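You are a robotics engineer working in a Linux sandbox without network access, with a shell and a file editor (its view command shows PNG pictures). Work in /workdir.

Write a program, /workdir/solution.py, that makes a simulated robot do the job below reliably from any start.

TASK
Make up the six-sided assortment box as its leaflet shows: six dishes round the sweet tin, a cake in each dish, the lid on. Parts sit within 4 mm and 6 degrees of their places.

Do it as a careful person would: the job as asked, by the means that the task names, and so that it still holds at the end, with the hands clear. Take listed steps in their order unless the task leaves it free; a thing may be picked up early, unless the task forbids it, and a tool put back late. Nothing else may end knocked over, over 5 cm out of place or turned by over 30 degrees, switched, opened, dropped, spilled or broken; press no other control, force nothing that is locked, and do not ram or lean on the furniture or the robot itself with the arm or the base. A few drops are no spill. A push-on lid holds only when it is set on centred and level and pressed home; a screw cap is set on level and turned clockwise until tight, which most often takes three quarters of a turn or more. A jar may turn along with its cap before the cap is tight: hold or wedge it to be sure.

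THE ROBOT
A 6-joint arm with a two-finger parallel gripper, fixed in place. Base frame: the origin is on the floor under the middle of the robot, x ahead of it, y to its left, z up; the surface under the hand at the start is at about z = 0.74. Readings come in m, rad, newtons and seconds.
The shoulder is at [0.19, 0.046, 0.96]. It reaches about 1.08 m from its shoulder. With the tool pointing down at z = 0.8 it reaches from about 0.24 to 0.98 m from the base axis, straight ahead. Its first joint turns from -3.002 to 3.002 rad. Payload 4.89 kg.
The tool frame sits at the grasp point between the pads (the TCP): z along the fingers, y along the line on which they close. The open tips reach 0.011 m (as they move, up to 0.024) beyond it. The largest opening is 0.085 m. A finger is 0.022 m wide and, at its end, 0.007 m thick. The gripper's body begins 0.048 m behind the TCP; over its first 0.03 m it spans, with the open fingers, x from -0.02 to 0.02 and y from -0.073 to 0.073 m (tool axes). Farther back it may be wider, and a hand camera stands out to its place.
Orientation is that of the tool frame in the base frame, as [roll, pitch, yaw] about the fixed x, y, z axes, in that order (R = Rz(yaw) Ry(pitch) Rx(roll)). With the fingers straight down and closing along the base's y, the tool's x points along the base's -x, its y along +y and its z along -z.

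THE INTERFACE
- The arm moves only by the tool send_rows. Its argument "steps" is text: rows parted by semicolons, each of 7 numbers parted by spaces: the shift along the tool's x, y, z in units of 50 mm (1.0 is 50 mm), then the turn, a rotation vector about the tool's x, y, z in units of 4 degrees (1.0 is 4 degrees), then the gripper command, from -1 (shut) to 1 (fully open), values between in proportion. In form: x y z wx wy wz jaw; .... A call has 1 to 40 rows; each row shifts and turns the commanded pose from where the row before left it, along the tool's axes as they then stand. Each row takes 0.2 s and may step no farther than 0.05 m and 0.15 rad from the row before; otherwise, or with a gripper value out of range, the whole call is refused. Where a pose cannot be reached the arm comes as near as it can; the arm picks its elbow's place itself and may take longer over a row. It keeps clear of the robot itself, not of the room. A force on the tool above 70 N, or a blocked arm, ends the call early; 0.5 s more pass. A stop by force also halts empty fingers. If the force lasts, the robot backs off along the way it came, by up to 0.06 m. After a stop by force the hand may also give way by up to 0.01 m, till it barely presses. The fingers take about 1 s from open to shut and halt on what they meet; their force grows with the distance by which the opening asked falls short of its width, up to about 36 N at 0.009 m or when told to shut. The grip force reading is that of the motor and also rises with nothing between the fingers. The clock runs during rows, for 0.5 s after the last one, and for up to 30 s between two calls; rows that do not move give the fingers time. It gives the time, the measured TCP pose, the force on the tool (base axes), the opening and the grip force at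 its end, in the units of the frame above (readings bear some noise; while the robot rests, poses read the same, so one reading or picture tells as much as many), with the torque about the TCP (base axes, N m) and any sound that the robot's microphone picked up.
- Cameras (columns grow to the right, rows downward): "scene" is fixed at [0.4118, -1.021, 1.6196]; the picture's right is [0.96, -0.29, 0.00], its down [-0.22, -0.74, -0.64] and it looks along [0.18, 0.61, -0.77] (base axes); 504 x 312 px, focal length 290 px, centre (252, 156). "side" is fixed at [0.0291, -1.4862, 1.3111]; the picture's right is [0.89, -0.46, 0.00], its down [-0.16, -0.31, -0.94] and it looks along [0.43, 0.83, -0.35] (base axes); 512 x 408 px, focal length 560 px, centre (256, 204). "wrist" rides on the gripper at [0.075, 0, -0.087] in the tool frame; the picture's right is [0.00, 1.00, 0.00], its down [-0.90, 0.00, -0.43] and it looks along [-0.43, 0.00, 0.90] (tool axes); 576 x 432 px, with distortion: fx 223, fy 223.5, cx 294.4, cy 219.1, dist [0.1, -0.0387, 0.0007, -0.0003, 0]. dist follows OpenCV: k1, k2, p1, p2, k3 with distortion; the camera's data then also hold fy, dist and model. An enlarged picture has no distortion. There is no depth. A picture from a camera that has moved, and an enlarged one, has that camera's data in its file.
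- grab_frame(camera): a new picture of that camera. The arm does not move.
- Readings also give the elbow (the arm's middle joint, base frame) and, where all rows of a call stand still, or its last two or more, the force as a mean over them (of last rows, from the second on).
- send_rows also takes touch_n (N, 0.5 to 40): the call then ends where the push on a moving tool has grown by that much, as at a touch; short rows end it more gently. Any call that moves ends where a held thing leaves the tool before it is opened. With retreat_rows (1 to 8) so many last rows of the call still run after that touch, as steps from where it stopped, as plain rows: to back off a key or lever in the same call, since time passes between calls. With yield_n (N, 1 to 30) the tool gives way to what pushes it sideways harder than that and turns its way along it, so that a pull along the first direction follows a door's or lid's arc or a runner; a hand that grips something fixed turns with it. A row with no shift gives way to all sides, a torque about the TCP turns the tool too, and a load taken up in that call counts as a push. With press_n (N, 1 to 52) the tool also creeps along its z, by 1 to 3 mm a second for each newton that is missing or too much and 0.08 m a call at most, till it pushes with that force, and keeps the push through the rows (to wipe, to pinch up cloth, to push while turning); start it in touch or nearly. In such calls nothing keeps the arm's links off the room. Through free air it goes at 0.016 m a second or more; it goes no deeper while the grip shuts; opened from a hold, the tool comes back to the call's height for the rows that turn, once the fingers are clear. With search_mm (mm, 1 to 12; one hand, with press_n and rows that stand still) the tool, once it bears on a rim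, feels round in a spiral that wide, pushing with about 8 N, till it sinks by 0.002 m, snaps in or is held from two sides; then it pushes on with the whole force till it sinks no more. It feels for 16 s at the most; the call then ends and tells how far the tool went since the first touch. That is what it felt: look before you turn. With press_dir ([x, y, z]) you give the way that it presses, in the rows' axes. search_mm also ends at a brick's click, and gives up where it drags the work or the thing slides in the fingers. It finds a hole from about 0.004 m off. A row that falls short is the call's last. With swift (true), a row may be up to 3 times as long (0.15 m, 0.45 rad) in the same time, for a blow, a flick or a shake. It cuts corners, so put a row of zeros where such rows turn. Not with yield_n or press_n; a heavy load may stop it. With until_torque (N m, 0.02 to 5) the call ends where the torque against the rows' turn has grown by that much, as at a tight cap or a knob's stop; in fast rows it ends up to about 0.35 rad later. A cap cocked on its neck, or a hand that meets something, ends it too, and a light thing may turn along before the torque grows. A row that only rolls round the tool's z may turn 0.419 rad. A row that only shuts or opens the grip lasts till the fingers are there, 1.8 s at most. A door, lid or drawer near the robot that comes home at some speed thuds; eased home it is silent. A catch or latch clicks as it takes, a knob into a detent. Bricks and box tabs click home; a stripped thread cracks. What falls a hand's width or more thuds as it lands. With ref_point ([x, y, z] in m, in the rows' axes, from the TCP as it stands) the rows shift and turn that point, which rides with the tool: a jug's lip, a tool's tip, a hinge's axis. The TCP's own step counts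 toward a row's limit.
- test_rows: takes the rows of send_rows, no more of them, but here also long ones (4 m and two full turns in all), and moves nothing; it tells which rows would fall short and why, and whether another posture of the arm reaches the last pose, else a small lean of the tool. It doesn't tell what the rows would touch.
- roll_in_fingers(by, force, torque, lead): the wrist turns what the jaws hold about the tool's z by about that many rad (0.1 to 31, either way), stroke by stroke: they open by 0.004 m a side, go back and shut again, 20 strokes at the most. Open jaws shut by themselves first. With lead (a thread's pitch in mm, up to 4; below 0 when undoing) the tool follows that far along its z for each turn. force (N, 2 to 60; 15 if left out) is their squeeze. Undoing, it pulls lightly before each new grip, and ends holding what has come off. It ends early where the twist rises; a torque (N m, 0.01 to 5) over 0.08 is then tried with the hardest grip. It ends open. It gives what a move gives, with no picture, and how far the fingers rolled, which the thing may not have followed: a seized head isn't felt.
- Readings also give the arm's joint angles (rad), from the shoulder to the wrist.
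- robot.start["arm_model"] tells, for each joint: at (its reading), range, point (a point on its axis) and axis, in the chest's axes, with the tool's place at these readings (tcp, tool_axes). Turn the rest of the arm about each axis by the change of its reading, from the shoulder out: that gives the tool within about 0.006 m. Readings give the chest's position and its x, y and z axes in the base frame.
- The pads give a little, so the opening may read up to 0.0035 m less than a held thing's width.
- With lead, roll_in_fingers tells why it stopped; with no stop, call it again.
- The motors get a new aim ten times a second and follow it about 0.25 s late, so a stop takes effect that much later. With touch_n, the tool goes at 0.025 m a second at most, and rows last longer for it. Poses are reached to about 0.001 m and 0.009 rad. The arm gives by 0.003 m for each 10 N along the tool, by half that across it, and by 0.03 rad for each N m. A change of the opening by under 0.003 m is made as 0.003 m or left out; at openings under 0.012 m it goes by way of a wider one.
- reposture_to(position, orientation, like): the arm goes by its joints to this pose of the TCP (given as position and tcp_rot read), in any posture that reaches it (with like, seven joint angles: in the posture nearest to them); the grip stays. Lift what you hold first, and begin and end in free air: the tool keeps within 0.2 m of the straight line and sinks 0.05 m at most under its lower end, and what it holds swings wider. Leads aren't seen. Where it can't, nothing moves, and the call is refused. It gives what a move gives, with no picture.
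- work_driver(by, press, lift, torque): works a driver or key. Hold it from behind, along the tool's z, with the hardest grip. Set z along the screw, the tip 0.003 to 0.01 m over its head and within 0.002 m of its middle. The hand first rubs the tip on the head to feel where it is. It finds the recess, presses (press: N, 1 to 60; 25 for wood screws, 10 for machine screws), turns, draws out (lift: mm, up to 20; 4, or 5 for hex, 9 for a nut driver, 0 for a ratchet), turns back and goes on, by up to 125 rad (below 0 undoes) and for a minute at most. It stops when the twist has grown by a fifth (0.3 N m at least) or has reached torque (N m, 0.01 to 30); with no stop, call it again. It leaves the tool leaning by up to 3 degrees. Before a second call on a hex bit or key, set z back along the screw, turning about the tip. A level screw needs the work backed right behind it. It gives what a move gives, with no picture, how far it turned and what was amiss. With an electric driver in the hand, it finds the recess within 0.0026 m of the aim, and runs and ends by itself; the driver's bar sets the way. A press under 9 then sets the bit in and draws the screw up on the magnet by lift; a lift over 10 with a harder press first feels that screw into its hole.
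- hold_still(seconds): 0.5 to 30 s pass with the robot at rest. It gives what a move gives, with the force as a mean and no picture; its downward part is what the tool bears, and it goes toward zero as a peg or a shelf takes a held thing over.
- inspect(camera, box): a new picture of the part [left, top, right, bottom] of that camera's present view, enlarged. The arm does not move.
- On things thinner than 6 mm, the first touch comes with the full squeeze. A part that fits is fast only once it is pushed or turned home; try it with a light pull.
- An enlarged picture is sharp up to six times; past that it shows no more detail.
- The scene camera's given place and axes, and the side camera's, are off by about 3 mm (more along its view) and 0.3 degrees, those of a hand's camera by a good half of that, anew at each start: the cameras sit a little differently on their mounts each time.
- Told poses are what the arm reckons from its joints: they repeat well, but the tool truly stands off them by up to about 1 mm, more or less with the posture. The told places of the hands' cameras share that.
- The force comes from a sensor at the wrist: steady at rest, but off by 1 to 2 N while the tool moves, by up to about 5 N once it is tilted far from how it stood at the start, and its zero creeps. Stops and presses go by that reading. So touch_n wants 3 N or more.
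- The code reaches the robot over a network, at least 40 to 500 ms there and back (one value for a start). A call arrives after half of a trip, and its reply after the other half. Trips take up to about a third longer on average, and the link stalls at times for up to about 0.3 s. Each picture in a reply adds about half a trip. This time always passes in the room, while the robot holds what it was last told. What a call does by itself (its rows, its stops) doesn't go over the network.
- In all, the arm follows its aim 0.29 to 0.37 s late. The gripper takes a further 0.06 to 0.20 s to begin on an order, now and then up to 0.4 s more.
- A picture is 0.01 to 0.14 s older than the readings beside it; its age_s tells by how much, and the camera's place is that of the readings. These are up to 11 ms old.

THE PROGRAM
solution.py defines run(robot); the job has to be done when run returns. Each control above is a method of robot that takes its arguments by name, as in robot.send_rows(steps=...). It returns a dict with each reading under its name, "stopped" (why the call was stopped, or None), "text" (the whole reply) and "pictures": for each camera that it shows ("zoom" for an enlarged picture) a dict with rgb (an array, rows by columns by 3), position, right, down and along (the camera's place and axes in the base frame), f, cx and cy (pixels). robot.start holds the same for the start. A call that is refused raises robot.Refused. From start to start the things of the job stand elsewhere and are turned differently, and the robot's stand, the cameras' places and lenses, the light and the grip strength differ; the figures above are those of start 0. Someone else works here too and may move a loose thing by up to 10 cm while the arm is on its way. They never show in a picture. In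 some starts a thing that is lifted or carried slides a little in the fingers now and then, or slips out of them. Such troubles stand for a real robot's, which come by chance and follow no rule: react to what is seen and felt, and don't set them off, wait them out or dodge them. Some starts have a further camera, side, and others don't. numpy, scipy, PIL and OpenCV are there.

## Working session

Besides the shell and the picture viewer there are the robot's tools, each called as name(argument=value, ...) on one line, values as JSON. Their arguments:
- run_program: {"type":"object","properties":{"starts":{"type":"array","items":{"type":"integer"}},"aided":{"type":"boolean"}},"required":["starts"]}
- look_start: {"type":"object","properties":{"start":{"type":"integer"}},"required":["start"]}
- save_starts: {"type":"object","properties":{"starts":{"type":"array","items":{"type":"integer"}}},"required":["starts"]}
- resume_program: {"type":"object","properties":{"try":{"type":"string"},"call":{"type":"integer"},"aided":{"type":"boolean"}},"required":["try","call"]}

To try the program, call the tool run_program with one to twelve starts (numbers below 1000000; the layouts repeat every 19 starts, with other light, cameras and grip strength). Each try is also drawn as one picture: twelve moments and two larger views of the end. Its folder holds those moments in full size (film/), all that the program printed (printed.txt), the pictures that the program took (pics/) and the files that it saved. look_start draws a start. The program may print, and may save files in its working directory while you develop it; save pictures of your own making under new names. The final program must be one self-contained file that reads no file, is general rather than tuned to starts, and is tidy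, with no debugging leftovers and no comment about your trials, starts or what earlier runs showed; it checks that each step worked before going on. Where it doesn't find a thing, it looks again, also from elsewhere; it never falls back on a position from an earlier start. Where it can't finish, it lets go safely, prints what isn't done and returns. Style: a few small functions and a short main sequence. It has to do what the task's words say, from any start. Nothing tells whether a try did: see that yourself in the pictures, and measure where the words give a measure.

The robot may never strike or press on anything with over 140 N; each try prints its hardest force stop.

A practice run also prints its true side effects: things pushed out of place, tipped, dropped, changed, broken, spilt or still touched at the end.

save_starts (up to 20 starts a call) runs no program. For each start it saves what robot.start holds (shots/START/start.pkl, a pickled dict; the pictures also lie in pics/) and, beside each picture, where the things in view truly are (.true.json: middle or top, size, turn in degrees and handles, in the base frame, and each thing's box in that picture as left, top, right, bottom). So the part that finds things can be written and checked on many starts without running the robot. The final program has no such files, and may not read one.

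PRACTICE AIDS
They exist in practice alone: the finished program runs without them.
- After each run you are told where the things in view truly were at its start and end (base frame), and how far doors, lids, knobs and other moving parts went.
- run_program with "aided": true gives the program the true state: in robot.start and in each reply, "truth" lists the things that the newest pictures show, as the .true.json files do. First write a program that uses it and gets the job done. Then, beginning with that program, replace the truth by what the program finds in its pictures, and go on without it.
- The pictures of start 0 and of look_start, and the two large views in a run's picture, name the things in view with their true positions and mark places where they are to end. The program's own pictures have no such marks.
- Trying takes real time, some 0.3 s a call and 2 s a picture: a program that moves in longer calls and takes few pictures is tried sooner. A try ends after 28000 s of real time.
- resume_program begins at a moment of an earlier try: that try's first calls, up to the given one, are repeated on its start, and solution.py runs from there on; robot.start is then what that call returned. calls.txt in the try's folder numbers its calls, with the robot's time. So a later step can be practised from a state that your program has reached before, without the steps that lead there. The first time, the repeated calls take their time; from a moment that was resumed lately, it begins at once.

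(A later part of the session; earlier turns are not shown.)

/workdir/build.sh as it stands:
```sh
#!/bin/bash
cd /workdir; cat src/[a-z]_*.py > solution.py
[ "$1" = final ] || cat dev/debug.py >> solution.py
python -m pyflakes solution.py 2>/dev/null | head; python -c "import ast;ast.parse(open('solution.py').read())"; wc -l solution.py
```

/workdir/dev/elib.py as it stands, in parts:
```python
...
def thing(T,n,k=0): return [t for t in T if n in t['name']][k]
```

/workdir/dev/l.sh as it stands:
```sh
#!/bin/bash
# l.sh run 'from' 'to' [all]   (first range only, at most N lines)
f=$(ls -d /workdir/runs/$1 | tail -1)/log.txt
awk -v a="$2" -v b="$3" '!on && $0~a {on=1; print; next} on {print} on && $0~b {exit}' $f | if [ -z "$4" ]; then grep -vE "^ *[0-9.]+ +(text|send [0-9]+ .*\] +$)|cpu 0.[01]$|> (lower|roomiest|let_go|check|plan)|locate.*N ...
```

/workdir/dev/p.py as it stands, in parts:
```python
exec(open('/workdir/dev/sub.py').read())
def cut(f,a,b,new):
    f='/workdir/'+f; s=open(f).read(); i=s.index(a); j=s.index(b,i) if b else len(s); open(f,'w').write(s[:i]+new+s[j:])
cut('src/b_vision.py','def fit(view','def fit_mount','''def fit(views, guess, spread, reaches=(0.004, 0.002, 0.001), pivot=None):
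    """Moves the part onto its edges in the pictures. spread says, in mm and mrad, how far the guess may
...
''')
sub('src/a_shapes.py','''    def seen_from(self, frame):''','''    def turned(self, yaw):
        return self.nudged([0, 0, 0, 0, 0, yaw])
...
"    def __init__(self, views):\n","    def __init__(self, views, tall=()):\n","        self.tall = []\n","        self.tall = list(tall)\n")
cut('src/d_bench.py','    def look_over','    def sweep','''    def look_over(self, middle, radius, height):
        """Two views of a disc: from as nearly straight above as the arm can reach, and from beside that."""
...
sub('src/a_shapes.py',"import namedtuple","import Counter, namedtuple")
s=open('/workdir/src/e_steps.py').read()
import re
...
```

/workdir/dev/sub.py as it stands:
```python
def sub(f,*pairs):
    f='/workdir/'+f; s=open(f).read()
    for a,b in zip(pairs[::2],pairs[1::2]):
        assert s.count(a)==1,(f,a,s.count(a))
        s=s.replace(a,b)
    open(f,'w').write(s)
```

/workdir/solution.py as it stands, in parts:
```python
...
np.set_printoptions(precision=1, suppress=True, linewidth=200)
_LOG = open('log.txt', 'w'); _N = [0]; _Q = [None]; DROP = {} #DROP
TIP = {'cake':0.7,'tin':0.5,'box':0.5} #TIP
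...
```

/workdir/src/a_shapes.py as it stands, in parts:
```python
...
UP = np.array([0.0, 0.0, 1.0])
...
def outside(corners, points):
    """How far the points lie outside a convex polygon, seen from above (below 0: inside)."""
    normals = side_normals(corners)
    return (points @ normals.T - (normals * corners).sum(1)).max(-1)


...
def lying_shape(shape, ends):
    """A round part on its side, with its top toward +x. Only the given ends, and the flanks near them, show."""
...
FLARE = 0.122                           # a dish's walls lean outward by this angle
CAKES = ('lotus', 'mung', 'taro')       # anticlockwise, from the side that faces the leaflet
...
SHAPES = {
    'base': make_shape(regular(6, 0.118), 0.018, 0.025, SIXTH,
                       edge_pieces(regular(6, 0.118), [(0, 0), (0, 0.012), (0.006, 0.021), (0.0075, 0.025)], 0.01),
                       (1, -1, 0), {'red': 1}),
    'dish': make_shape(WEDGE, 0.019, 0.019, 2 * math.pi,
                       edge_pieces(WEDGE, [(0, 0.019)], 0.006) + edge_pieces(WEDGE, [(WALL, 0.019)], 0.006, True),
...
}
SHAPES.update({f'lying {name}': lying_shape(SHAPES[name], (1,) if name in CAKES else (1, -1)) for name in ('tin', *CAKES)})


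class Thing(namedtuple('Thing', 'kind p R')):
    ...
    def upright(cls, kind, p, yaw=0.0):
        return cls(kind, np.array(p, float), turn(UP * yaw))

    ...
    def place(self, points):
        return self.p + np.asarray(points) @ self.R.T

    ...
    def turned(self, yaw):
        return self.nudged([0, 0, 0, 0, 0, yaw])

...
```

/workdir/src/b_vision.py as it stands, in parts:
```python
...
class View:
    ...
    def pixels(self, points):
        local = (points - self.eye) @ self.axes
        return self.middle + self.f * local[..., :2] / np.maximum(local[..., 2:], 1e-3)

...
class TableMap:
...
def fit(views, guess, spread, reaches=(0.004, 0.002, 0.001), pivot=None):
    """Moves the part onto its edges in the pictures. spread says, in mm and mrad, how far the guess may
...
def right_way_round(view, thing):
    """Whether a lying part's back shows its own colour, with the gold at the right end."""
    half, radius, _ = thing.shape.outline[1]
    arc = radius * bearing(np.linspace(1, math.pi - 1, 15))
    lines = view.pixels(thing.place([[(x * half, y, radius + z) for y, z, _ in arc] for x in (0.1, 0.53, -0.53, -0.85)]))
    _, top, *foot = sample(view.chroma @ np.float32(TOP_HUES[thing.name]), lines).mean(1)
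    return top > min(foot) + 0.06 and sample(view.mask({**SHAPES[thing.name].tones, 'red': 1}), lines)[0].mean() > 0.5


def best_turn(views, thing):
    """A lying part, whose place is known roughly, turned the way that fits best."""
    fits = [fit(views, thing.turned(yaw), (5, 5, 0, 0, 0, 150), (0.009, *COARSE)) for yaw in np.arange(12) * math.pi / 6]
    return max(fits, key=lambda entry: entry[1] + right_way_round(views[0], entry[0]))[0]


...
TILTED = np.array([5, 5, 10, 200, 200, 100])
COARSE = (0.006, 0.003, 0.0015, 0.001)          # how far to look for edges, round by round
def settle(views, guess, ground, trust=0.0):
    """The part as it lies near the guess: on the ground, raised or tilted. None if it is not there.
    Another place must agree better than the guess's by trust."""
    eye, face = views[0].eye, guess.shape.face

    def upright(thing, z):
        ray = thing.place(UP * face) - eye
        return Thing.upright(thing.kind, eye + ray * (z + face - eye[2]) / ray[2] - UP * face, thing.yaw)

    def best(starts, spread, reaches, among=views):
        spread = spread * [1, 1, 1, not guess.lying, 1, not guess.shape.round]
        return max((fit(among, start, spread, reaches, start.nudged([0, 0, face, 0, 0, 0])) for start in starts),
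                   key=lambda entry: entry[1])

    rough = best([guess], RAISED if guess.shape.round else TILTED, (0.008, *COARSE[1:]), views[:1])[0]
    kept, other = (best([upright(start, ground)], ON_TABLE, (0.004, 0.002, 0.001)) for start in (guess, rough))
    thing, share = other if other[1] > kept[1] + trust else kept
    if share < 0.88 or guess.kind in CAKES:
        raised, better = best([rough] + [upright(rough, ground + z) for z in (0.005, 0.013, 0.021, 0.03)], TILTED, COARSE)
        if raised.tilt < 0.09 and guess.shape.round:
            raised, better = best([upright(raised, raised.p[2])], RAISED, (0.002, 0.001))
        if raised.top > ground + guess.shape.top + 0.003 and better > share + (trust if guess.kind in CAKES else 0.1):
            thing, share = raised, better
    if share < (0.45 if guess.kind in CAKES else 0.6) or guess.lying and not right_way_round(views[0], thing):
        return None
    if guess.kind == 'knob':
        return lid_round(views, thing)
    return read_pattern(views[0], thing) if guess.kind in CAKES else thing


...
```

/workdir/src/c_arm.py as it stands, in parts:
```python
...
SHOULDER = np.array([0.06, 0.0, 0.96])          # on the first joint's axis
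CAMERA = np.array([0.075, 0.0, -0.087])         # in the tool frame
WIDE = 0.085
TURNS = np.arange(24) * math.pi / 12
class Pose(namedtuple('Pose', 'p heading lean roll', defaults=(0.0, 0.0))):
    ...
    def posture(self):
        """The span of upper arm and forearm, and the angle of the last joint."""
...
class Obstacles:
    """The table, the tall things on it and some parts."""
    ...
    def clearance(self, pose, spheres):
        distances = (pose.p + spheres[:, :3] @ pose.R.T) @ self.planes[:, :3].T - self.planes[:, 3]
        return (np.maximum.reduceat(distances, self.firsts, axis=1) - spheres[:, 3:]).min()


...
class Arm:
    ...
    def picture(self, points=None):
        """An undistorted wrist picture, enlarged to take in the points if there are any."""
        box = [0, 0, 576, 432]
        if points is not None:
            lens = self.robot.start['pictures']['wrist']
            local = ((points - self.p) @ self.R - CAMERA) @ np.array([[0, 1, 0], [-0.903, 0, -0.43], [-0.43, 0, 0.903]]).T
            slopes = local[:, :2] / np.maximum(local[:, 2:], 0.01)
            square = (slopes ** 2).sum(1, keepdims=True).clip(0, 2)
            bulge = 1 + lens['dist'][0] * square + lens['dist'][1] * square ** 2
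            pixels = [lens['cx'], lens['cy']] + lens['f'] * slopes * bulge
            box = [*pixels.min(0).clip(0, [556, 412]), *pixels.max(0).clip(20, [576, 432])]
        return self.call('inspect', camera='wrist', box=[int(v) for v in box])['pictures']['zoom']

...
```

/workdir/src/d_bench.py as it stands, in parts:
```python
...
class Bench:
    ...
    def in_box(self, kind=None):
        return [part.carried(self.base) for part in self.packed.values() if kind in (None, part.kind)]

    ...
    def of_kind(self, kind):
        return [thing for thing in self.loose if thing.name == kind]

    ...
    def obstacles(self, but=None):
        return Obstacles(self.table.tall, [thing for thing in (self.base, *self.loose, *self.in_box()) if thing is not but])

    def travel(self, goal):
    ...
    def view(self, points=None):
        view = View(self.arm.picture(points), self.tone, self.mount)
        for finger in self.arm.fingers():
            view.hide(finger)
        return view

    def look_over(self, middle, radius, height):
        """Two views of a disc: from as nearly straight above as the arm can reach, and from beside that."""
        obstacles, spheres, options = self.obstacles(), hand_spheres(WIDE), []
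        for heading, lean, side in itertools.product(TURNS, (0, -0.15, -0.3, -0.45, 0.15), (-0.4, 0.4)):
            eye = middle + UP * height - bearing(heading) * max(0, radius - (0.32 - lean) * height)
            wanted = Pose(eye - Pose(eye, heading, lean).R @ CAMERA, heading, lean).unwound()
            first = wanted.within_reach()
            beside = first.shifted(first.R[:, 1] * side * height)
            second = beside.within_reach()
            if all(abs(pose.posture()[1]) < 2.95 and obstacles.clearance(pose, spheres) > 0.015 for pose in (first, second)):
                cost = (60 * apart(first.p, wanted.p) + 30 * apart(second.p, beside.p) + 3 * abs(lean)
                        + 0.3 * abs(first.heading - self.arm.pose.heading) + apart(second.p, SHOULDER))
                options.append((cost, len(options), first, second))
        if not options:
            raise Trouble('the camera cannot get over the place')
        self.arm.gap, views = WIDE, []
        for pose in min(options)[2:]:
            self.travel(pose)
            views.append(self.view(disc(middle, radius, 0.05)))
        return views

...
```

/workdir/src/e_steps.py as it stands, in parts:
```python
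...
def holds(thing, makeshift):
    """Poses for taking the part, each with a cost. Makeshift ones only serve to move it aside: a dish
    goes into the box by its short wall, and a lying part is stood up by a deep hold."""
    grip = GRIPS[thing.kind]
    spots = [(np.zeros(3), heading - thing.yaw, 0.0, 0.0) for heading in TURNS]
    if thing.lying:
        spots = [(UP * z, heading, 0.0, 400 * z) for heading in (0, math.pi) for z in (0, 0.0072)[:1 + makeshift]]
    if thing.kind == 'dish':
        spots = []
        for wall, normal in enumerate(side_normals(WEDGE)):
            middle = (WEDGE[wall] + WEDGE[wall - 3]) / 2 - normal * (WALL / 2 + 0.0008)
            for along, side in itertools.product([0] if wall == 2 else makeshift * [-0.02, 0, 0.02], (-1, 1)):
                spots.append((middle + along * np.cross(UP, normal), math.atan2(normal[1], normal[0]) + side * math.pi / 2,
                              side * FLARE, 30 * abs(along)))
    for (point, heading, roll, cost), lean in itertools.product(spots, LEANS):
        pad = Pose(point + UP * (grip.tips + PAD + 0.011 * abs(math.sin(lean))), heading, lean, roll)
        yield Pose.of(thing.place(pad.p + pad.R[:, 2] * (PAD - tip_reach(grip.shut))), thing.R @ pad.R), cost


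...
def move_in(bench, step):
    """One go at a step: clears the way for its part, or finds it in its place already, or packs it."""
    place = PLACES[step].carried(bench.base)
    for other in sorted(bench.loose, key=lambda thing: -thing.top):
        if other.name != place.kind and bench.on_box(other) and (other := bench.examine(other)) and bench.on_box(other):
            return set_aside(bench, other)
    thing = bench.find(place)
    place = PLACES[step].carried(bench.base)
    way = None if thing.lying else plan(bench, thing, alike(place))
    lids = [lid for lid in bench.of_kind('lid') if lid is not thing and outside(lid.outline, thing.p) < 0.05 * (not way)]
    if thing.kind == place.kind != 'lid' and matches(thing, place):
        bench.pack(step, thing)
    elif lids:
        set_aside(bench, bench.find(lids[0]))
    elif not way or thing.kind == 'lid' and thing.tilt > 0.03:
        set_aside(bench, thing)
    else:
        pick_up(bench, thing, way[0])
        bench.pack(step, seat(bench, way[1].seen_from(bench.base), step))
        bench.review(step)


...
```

```bash
cd /workdir && cat > /tmp/e.py <<'EOF'
exec(open('dev/sub.py').read())
sub('src/a_shapes.py',
'''SHAPES.update({f'lying {name}': lying_shape(SHAPES[name], (1,) if name in CAKES else (1, -1)) for name in ('tin', *CAKES)})
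''','''SHAPES['lying tin'] = lying_shape(SHAPES['tin'], (1, -1))
SHAPES.update({f'lying {cake}': lying_shape(SHAPES[cake], (1,)) for cake in CAKES})
''')
sub('src/b_vision.py',
'''    lines = view.pixels(thing.place([[(x * half, y, radius + z) for y, z, _ in arc] for x in (0.1, 0.53, -0.53, -0.85)]))
''','''    bands = [[(x * half, y, radius + z) for y, z, _ in arc] for x in (0.1, 0.53, -0.53, -0.85)]
    lines = view.pixels(thing.place(bands))
''',
'''    fits = [fit(views, thing.turned(yaw), (5, 5, 0, 0, 0, 150), (0.009, *COARSE)) for yaw in np.arange(12) * math.pi / 6]
''','''    fits = [fit(views, thing.turned(k * math.pi / 6), (5, 5, 0, 0, 0, 150), (0.009, *COARSE)) for k in range(12)]
''',
'''        raised, better = best([rough] + [upright(rough, ground + z) for z in (0.005, 0.013, 0.021, 0.03)], TILTED, COARSE)
''','''        starts = [rough] + [upright(rough, ground + z) for z in (0.005, 0.013, 0.021, 0.03)]
        raised, better = best(starts, TILTED, COARSE)
''')
sub('src/c_arm.py',
'''            local = ((points - self.p) @ self.R - CAMERA) @ np.array([[0, 1, 0], [-0.903, 0, -0.43], [-0.43, 0, 0.903]]).T
''','''            local = ((points - self.p) @ self.R - CAMERA) @ CAMERA_AXES.T
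''',
'''CAMERA = np.array([0.075, 0.0, -0.087])         # in the tool frame
''','''CAMERA = np.array([0.075, 0.0, -0.087])         # in the tool frame, like its right, down and along
CAMERA_AXES = np.array([[0, 1, 0], [-0.903, 0, -0.43], [-0.43, 0, 0.903]])
''')
sub('src/d_bench.py',
'''        return Obstacles(self.table.tall, [thing for thing in (self.base, *self.loose, *self.in_box()) if thing is not but])
''','''        things = (self.base, *self.loose, *self.in_box())
        return Obstacles(self.table.tall, [thing for thing in things if thing is not but])
''',
'''            if all(abs(pose.posture()[1]) < 2.95 and obstacles.clearance(pose, spheres) > 0.015 for pose in (first, second)):
''','''            if all(abs(pose.posture()[1]) < 2.95 and obstacles.clearance(pose, spheres) > 0.015
                   for pose in (first, second)):
''')
sub('src/e_steps.py',
'''                spots.append((middle + along * np.cross(UP, normal), math.atan2(normal[1], normal[0]) + side * math.pi / 2,
                              side * FLARE, 30 * abs(along)))
''','''                heading = math.atan2(normal[1], normal[0]) + side * math.pi / 2
                spots.append((middle + along * np.cross(UP, normal), heading, side * FLARE, 30 * abs(along)))
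''',
'''    lids = [lid for lid in bench.of_kind('lid') if lid is not thing and outside(lid.outline, thing.p) < 0.05 * (not way)]
''','''    lids = [lid for lid in bench.of_kind('lid')
            if lid is not thing and outside(lid.outline, thing.p) < 0.05 * (not way)]
''')
EOF
python /tmp/e.py; awk 'length>120 {print FILENAME":"FNR": "length}' src/*.py; ./build.sh; sed -i "s/DROP = {} #DROP/DROP = {'dish':0.4,'cake':0.4,'tin':0.7,'lid':0.5} #DROP/" solution.py; grep -n "#DROP" solution.py
```

```text
1453 solution.py
1331:_LOG = open('log.txt', 'w'); _N = [0]; _Q = [None]; DROP = {'dish':0.4,'cake':0.4,'tin':0.7,'lid':0.5} #DROP
```

run_program(starts=[20,28,33,35,25,29], aided=true)

```text
start 20: the program ran to its end; ended at 1517 s after 897 calls; force stops 0; side effects: none; picture: runs/031_start20/film.png
truly, at the start (base frame, m): assortment box base middle [0.763, 0.089, 0.752], turned -93.0 degrees; wedge dish middle [0.531, 0.35, 0.749], turned -59.0 degrees; wedge dish middle [0.545, 0.501, 0.749], turned 90.0 degrees; wedge dish middle [0.716, 0.319, 0.749], turned 103.0 degrees; wedge dish middle [0.689, 0.478, 0.749], turned -112.0 degrees; wedge dish middle [0.834, 0.323, 0.749], turned -91.0 degrees; wedge dish middle [0.928, 0.479, 0.749], turned 118.0 degrees; lotus cake middle [0.462, 0.142, 0.755], turned -150.0 degrees; mung bean cake middle [0.485, -0.144, 0.755], turned 123.0 degrees; taro cake middle [0.576, -0.241, 0.761], turned -174.0 degrees; lotus cake middle [0.482, -0.009, 0.755], turned -22.0 degrees; mung bean cake middle [0.587, 0.163, 0.755], turned 31.0 degrees; taro cake middle [0.547, -0.307, 0.76], turned 100.0 degrees; round sweet tin middle [0.783, -0.224, 0.762], turned -93.0 degrees; assortment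 box lid middle [0.78, -0.185, 0.778], turned -60.0 degrees; cake board middle [0.582, -0.11, 0.743], turned -90.0 degrees
truly, at the end (base frame, m): assortment box base middle [0.764, 0.083, 0.752], turned -94.0 degrees; wedge dish middle [0.732, 0.146, 0.754], turned 26.0 degrees; wedge dish middle [0.727, 0.024, 0.754], turned 146.0 degrees; wedge dish middle [0.833, 0.079, 0.754], turned -94.0 degrees; wedge dish middle [0.694, 0.089, 0.754], turned 86.0 degrees; wedge dish middle [0.802, 0.142, 0.754], turned -34.0 degrees; wedge dish middle [0.795, 0.02, 0.754], turned -154.0 degrees; lotus cake middle [0.839, 0.079, 0.764], turned -154.0 degrees; mung bean cake middle [0.724, 0.022, 0.764], turned 147.0 degrees; taro cake middle [0.731, 0.15, 0.764], turned 145.0 degrees; lotus cake middle [0.69, 0.088, 0.764], turned -34.0 degrees; mung bean cake middle [0.806, 0.145, 0.764], turned -34.0 degrees; taro cake middle [0.798, 0.016, 0.764], turned 26.0 degrees; round sweet tin middle [0.764, 0.082, 0.767], turned -101.0 degrees; assortment box lid middle [0.764, 0.083, 0.79], turned -34.0 degrees; cake board middle [0.582, -0.11, 0.743], turned -90.0 degrees
Part 3: the move was stopped: forced drop.
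Part 7: the move was stopped: forced drop.
Part 7: no tin was found.
Part 7: no tin was found.
Part 7: the tin no longer lies where it was.
Part 7: the tin does not go down into its place.
Part 8: the move was stopped: forced drop.
Part 8: the lotus no longer lies where it was.
Part 9: the move was stopped: forced drop.
t 1516 views 338 packed 14
err d1.2/0 d1.5/0 d1.3/0 d1.1/0 d2.4/0 d0.3/0 t1.0/0 l1.2/0 m0.2/0 t0.4/1 l0.8/0 m2.3/1 t1.2/0 l0.0/0

start 28: the program ran to its end; ended at 1870 s after 1117 calls; force stops 0; side effects: none; picture: runs/031_start28/film.png
truly, at the start (base frame, m): assortment box base middle [0.87, -0.201, 0.752], turned -89.0 degrees; wedge dish middle [0.622, -0.008, 0.749], turned 88.0 degrees; wedge dish middle [0.56, 0.179, 0.749], turned -7.0 degrees; wedge dish middle [0.836, 0.025, 0.749], turned 91.0 degrees; wedge dish middle [0.773, 0.195, 0.749], turned -83.0 degrees; wedge dish middle [0.948, 0.029, 0.749], turned -101.0 degrees; wedge dish middle [0.893, 0.204, 0.749], turned 84.0 degrees; lotus cake middle [0.555, -0.212, 0.755], turned 66.0 degrees; mung bean cake middle [0.648, -0.373, 0.76], turned 8.0 degrees; taro cake middle [0.472, -0.363, 0.755], turned -141.0 degrees; lotus cake middle [0.663, -0.121, 0.755], turned 139.0 degrees; mung bean cake middle [0.569, -0.29, 0.755], turned -10.0 degrees; taro cake middle [0.668, -0.63, 0.761], turned 141.0 degrees; round sweet tin middle [0.773, -0.594, 0.762], turned -121.0 degrees; assortment box lid middle [0.88, -0.485, 0.778], turned -60.0 degrees; cake board middle [0.682, -0.41, 0.743], turned -90.0 degrees
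truly, at the end (base frame, m): assortment box base middle [0.87, -0.2, 0.752], turned -89.0 degrees; wedge dish middle [0.905, -0.14, 0.754], turned -29.0 degrees; wedge dish middle [0.801, -0.201, 0.754], turned 91.0 degrees; wedge dish middle [0.94, -0.2, 0.754], turned -89.0 degrees; wedge dish middle [0.835, -0.141, 0.754], turned 30.0 degrees; wedge dish middle [0.906, -0.261, 0.754], turned -149.0 degrees; wedge dish middle [0.835, -0.261, 0.754], turned 151.0 degrees; lotus cake middle [0.555, -0.212, 0.755], turned 66.0 degrees; mung bean cake middle [0.648, -0.373, 0.76], turned 8.0 degrees; taro cake middle [0.472, -0.363, 0.755], turned -141.0 degrees; lotus cake middle [0.663, -0.121, 0.755], turned 139.0 degrees; mung bean cake middle [0.569, -0.29, 0.755], turned -10.0 degrees; taro cake middle [0.668, -0.63, 0.761], turned 141.0 degrees; round sweet tin middle [0.807, -0.33, 0.769], turned -127.0 degrees; assortment box lid middle [0.549, -0.537, 0.781], turned -85.0 degrees; flat sweet carton middle [0.84, 0.37, 0.785], turned 0.0 degrees
Part 1: the move was stopped: forced drop.
Part 5: the dish no longer lies where it was.
Part 5: the move was stopped: forced drop.
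Part 6: the move was stopped: forced drop.
Part 7: the move was stopped: forced drop.
Part 7: the move was stopped: forced drop.
Part 7: the lying tin cannot be moved aside.
Part 7: the lying tin cannot be moved aside.
Part 7: the lying tin cannot be moved aside.
Part 7: no tin was found.
Part 7: the lying tin cannot be moved aside.
Part 7: no tin was found.
Part 7: the lying mung cannot be moved aside.
Part 7: the lying tin cannot be moved aside.
Part 7: no tin was found.
Part 7: the lying tin cannot be moved aside.
Part 7: no tin was found.
Part 7: the lying tin cannot be moved aside.
Not done: the tin could not be put in its place. Still to pack: tin, lotus, mung, taro, lotus, mung, taro, lid
t 1870 views 488 packed 6
err d1.2/0 d1.6/0 d1.5/1 d1.0/0 d1.1/0 d1.0/0 t144.5/0 l292.5/12 m351.7/23 t425.2/8 l154.5/12 m214.5/23 t437.8/10 l465.4/4

start 33: the program ran to its end; ended at 1457 s after 860 calls; force stops 0; side effects: none; picture: runs/031_start33/film.png
truly, at the start (base frame, m): assortment box base middle [0.756, -0.033, 0.752], turned -90.0 degrees; wedge dish middle [0.611, 0.193, 0.749], turned -94.0 degrees; wedge dish middle [0.464, 0.33, 0.749], turned 137.0 degrees; wedge dish middle [0.928, 0.365, 0.749], turned -74.0 degrees; wedge dish middle [0.715, 0.362, 0.749], turned 87.0 degrees; wedge dish middle [0.769, 0.223, 0.749], turned -160.0 degrees; wedge dish middle [0.819, 0.38, 0.749], turned 93.0 degrees; lotus cake middle [0.502, -0.049, 0.755], turned 112.0 degrees; mung bean cake middle [0.434, -0.216, 0.755], turned 84.0 degrees; taro cake middle [0.491, 0.051, 0.755], turned -73.0 degrees; lotus cake middle [0.49, -0.129, 0.755], turned 84.0 degrees; mung bean cake middle [0.476, -0.357, 0.755], turned -124.0 degrees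; taro cake middle [0.472, -0.504, 0.755], turned -46.0 degrees; round sweet tin middle [0.781, -0.314, 0.762], turned -106.0 degrees; assortment box lid middle [0.78, -0.285, 0.778], turned -60.0 degrees; cake board middle [0.582, -0.21, 0.743], turned -90.0 degrees
truly, at the end (base frame, m): assortment box base middle [0.754, -0.034, 0.752], turned -90.0 degrees; wedge dish middle [0.79, 0.026, 0.754], turned -30.0 degrees; wedge dish middle [0.684, -0.034, 0.754], turned 90.0 degrees; wedge dish middle [0.788, -0.094, 0.754], turned -149.0 degrees; wedge dish middle [0.721, 0.027, 0.754], turned 31.0 degrees; wedge dish middle [0.824, -0.033, 0.754], turned -90.0 degrees; wedge dish middle [0.718, -0.093, 0.754], turned 150.0 degrees; lotus cake middle [0.83, -0.034, 0.764], turned 90.0 degrees; mung bean cake middle [0.792, 0.032, 0.764], turned 90.0 degrees; taro cake middle [0.717, 0.031, 0.764], turned -90.0 degrees; lotus cake middle [0.68, -0.033, 0.764], turned 90.0 degrees; mung bean cake middle [0.717, -0.099, 0.764], turned -151.0 degrees; taro cake middle [0.791, -0.101, 0.764], turned -30.0 degrees; round sweet tin middle [0.755, -0.034, 0.767], turned -107.0 degrees; assortment box lid middle [0.754, -0.034, 0.79], turned -90.0 degrees; cake board middle [0.582, -0.21, 0.743], turned -90.0 degrees
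Part 2: the move was stopped: forced drop.
Part 5: the move was stopped: forced drop.
Part 5: the dish no longer lies where it was.
Part 5: the dish does not go down into its place.
Part 5: the dish does not go down into its place.
Part 5: the dish does not go down into its place.
Part 5: the dish does not go down into its place.
Part 7: the move was stopped: forced drop.
Part 12: the move was stopped: forced drop.
Part 13: the taro is not in the fingers.
Part 13: the move was stopped: forced drop.
t 1456 views 281 packed 14
err d1.0/0 d1.2/0 d2.0/1 d0.0/0 d1.9/0 d1.2/1 t1.0/0 l1.0/0 m1.2/0 t0.5/0 l1.4/0 m0.5/1 t2.1/0 l0.0/0

start 35: the program ran to its end; ended at 2560 s after 1258 calls; force stops 0; side effects: none; picture: runs/031_start35/film.png
truly, at the start (base frame, m): assortment box base middle [0.774, -0.315, 0.752], turned -90.0 degrees; wedge dish middle [0.482, 0.016, 0.749], turned -95.0 degrees; wedge dish middle [0.592, -0.008, 0.749], turned -85.0 degrees; wedge dish middle [0.708, -0.076, 0.749], turned 73.0 degrees; wedge dish middle [0.714, 0.087, 0.749], turned -102.0 degrees; wedge dish middle [0.856, -0.055, 0.749], turned -86.0 degrees; wedge dish middle [0.923, 0.117, 0.749], turned 123.0 degrees; lotus cake middle [0.565, -0.144, 0.755], turned 59.0 degrees; mung bean cake middle [0.449, -0.34, 0.755], turned -77.0 degrees; taro cake middle [0.506, -0.229, 0.755], turned -98.0 degrees; lotus cake middle [0.549, -0.349, 0.76], turned -118.0 degrees; mung bean cake middle [0.572, -0.623, 0.761], turned -109.0 degrees; taro cake middle [0.543, -0.702, 0.759], turned 139.0 degrees; round sweet tin middle [0.73, -0.634, 0.762], turned -94.0 degrees; assortment box lid middle [0.78, -0.585, 0.778], turned -60.0 degrees; flat sweet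 carton middle [0.74, 0.27, 0.785], turned 0.0 degrees
truly, at the end (base frame, m): assortment box base middle [0.775, -0.316, 0.752], turned -89.0 degrees; wedge dish middle [0.704, -0.316, 0.754], turned 91.0 degrees; wedge dish middle [0.739, -0.256, 0.754], turned 31.0 degrees; wedge dish middle [0.809, -0.255, 0.754], turned -29.0 degrees; wedge dish middle [0.739, -0.377, 0.754], turned 151.0 degrees; wedge dish middle [0.845, -0.316, 0.754], turned -89.0 degrees; wedge dish middle [0.81, -0.377, 0.754], turned -149.0 degrees; lotus cake middle [0.565, -0.144, 0.755], turned 59.0 degrees; mung bean cake middle [0.449, -0.34, 0.755], turned -77.0 degrees; taro cake middle [0.506, -0.229, 0.755], turned -98.0 degrees; lotus cake middle [0.549, -0.349, 0.76], turned -118.0 degrees; mung bean cake middle [0.572, -0.623, 0.761], turned -109.0 degrees; taro cake middle [0.543, -0.702, 0.759], turned 139.0 degrees; round sweet tin middle [0.773, -0.321, 0.778], turned -110.0 degrees; assortment box lid middle [0.395, -0.585, 0.778], turned -90.0 degrees; cake board middle [0.582, -0.51, 0.743], turned -90.0 degrees
Part 7: the move was stopped: forced drop.
Part 7: the tin no longer lies where it was.
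Part 7: the move was stopped: stopped in row 4: the held thing left the tool; the commanded pose is now the measured one.
Part 7: no tin was found.
Part 7: no tin was found.
Part 7: no tin was found.
Part 7: no tin was found.
Part 7: no tin was found.
Part 7: no tin was found.
Part 7: no tin was found.
Part 7: no tin was found.
Part 7: no tin was found.
Part 7: no tin was found.
Part 5: no tin was found.
Not done: the tin could not be put in its place. Still to pack: tin, lotus, mung, taro, lotus, mung, taro, lid
t 2559 views 560 packed 6
err d1.2/0 d0.2/0 d0.1/0 d1.6/0 d2.1/0 d1.5/0 t5.4/0 l302.9/29 m373.3/12 t231.5/9 l154.3/29 m292.6/12 t342.8/9 l465.6/1

start 25: the program ran to its end; ended at 1100 s after 589 calls; force stops 0; side effects: none; picture: runs/031_start25/film.png
truly, at the start (base frame, m): assortment box base middle [0.768, -0.329, 0.752], turned -87.0 degrees; wedge dish middle [0.455, -0.205, 0.749], turned -179.0 degrees; wedge dish middle [0.614, 0.078, 0.749], turned 96.0 degrees; wedge dish middle [0.708, -0.085, 0.749], turned -172.0 degrees; wedge dish middle [0.74, 0.049, 0.749], turned -87.0 degrees; wedge dish middle [0.398, -0.074, 0.749], turned -82.0 degrees; wedge dish middle [1.017, -0.003, 0.749], turned -103.0 degrees; lotus cake middle [0.587, -0.364, 0.761], turned -98.0 degrees; mung bean cake middle [0.54, -0.463, 0.759], turned 75.0 degrees; taro cake middle [0.491, -0.318, 0.755], turned -124.0 degrees; lotus cake middle [0.483, -0.75, 0.755], turned 176.0 degrees; mung bean cake middle [0.479, -0.393, 0.755], turned -71.0 degrees; taro cake middle [0.451, -0.647, 0.755], turned 104.0 degrees; round sweet tin middle [0.71, -0.749, 0.762], turned -56.0 degrees; assortment box lid middle [0.78, -0.585, 0.778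], turned -60.0 degrees; flat sweet carton middle [0.74, 0.27, 0.785], turned 0.0 degrees
truly, at the end (base frame, m): assortment box base middle [0.769, -0.33, 0.752], turned -88.0 degrees; wedge dish middle [0.732, -0.27, 0.754], turned 33.0 degrees; wedge dish middle [0.735, -0.391, 0.754], turned 152.0 degrees; wedge dish middle [0.837, -0.326, 0.754], turned -88.0 degrees; wedge dish middle [0.801, -0.268, 0.754], turned -28.0 degrees; wedge dish middle [0.699, -0.331, 0.754], turned 92.0 degrees; wedge dish middle [0.806, -0.389, 0.754], turned -148.0 degrees; lotus cake middle [0.845, -0.327, 0.764], turned -88.0 degrees; mung bean cake middle [0.804, -0.263, 0.764], turned 93.0 degrees; taro cake middle [0.728, -0.266, 0.764], turned -148.0 degrees; lotus cake middle [0.696, -0.333, 0.764], turned 153.0 degrees; mung bean cake middle [0.735, -0.398, 0.764], turned -88.0 degrees; taro cake middle [0.81, -0.393, 0.764], turned 92.0 degrees; round sweet tin middle [0.769, -0.329, 0.767], turned -82.0 degrees; assortment box lid middle [0.768, -0.33, 0.79], turned -87.0 degrees; assortment box leaflet middle [1.014, -0.3, 0.873], turned -90.0 degrees
Part 1: the move was stopped: forced drop.
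Part 2: the move was stopped: stopped in row 5: the held thing left the tool; the commanded pose is now the measured one.
Part 4: the move was stopped: forced drop.
Part 6: the move was stopped: forced drop.
Part 14: the move was stopped: forced drop.
t 1099 views 199 packed 14
err d2.5/0 d0.9/0 d0.6/1 d1.4/0 d1.4/0 d0.4/0 t1.0/0 l1.1/0 m0.8/1 t1.3/0 l2.0/1 m2.2/0 t1.4/0 l1.0/1

start 29: the program ran to its end; ended at 1273 s after 697 calls; force stops 0; side effects: none; picture: runs/031_start29/film.png
truly, at the start (base frame, m): assortment box base middle [0.763, 0.049, 0.752], turned -89.0 degrees; wedge dish middle [0.518, 0.314, 0.749], turned -10.0 degrees; wedge dish middle [0.474, 0.44, 0.749], turned 177.0 degrees; wedge dish middle [0.678, 0.276, 0.749], turned 111.0 degrees; wedge dish middle [0.658, 0.445, 0.749], turned -28.0 degrees; wedge dish middle [0.838, 0.282, 0.749], turned -95.0 degrees; wedge dish middle [0.946, 0.442, 0.749], turned 142.0 degrees; lotus cake middle [0.573, 0.159, 0.755], turned 121.0 degrees; mung bean cake middle [0.469, -0.017, 0.755], turned -169.0 degrees; taro cake middle [0.497, 0.22, 0.755], turned -123.0 degrees; lotus cake middle [0.389, -0.231, 0.755], turned -159.0 degrees; mung bean cake middle [0.459, 0.058, 0.755], turned 48.0 degrees; taro cake middle [0.462, -0.096, 0.755], turned 140.0 degrees; round sweet tin middle [0.661, -0.388, 0.762], turned -104.0 degrees; assortment box lid middle [0.792, -0.269, 0.778], turned -65.0 degrees
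truly, at the end (base frame, m): assortment box base middle [0.762, 0.049, 0.752], turned -89.0 degrees; wedge dish middle [0.692, 0.049, 0.754], turned 91.0 degrees; wedge dish middle [0.798, -0.011, 0.754], turned -149.0 degrees; wedge dish middle [0.796, 0.111, 0.754], turned -29.0 degrees; wedge dish middle [0.727, -0.011, 0.754], turned 151.0 degrees; wedge dish middle [0.726, 0.109, 0.754], turned 31.0 degrees; wedge dish middle [0.832, 0.05, 0.754], turned -89.0 degrees; lotus cake middle [0.798, 0.115, 0.764], turned 151.0 degrees; mung bean cake middle [0.8, -0.015, 0.764], turned -148.0 degrees; taro cake middle [0.683, 0.064, 0.764], turned -87.0 degrees; lotus cake middle [0.726, -0.016, 0.764], turned -149.0 degrees; mung bean cake middle [0.723, 0.114, 0.764], turned 32.0 degrees; taro cake middle [0.837, 0.051, 0.764], turned 151.0 degrees; round sweet tin middle [0.762, 0.051, 0.767], turned -110.0 degrees; assortment box lid middle [0.761, 0.049, 0.79], turned -89.0 degrees; assortment box leaflet middle [1.0, 0.121, 0.873], turned -89.0 degrees
Part 4: the move was stopped: forced drop.
Part 5: the move was stopped: forced drop.
Part 7: the move was stopped: forced drop.
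Part 11: the move was stopped: forced drop.
Part 11: the lotus is not in the fingers.
Part 14: the move was stopped: forced drop.
Part 14: the move was stopped: stopped in row 5: the held thing left the tool; the commanded pose is now the measured one.
t 1272 views 248 packed 14
err d0.8/0 d0.1/0 d1.2/0 d1.6/0 d0.1/0 d0.2/0 t2.0/0 l0.5/0 m0.8/1 t16.8/2 l0.7/0 m0.7/1 t0.7/0 l1.0/0
```

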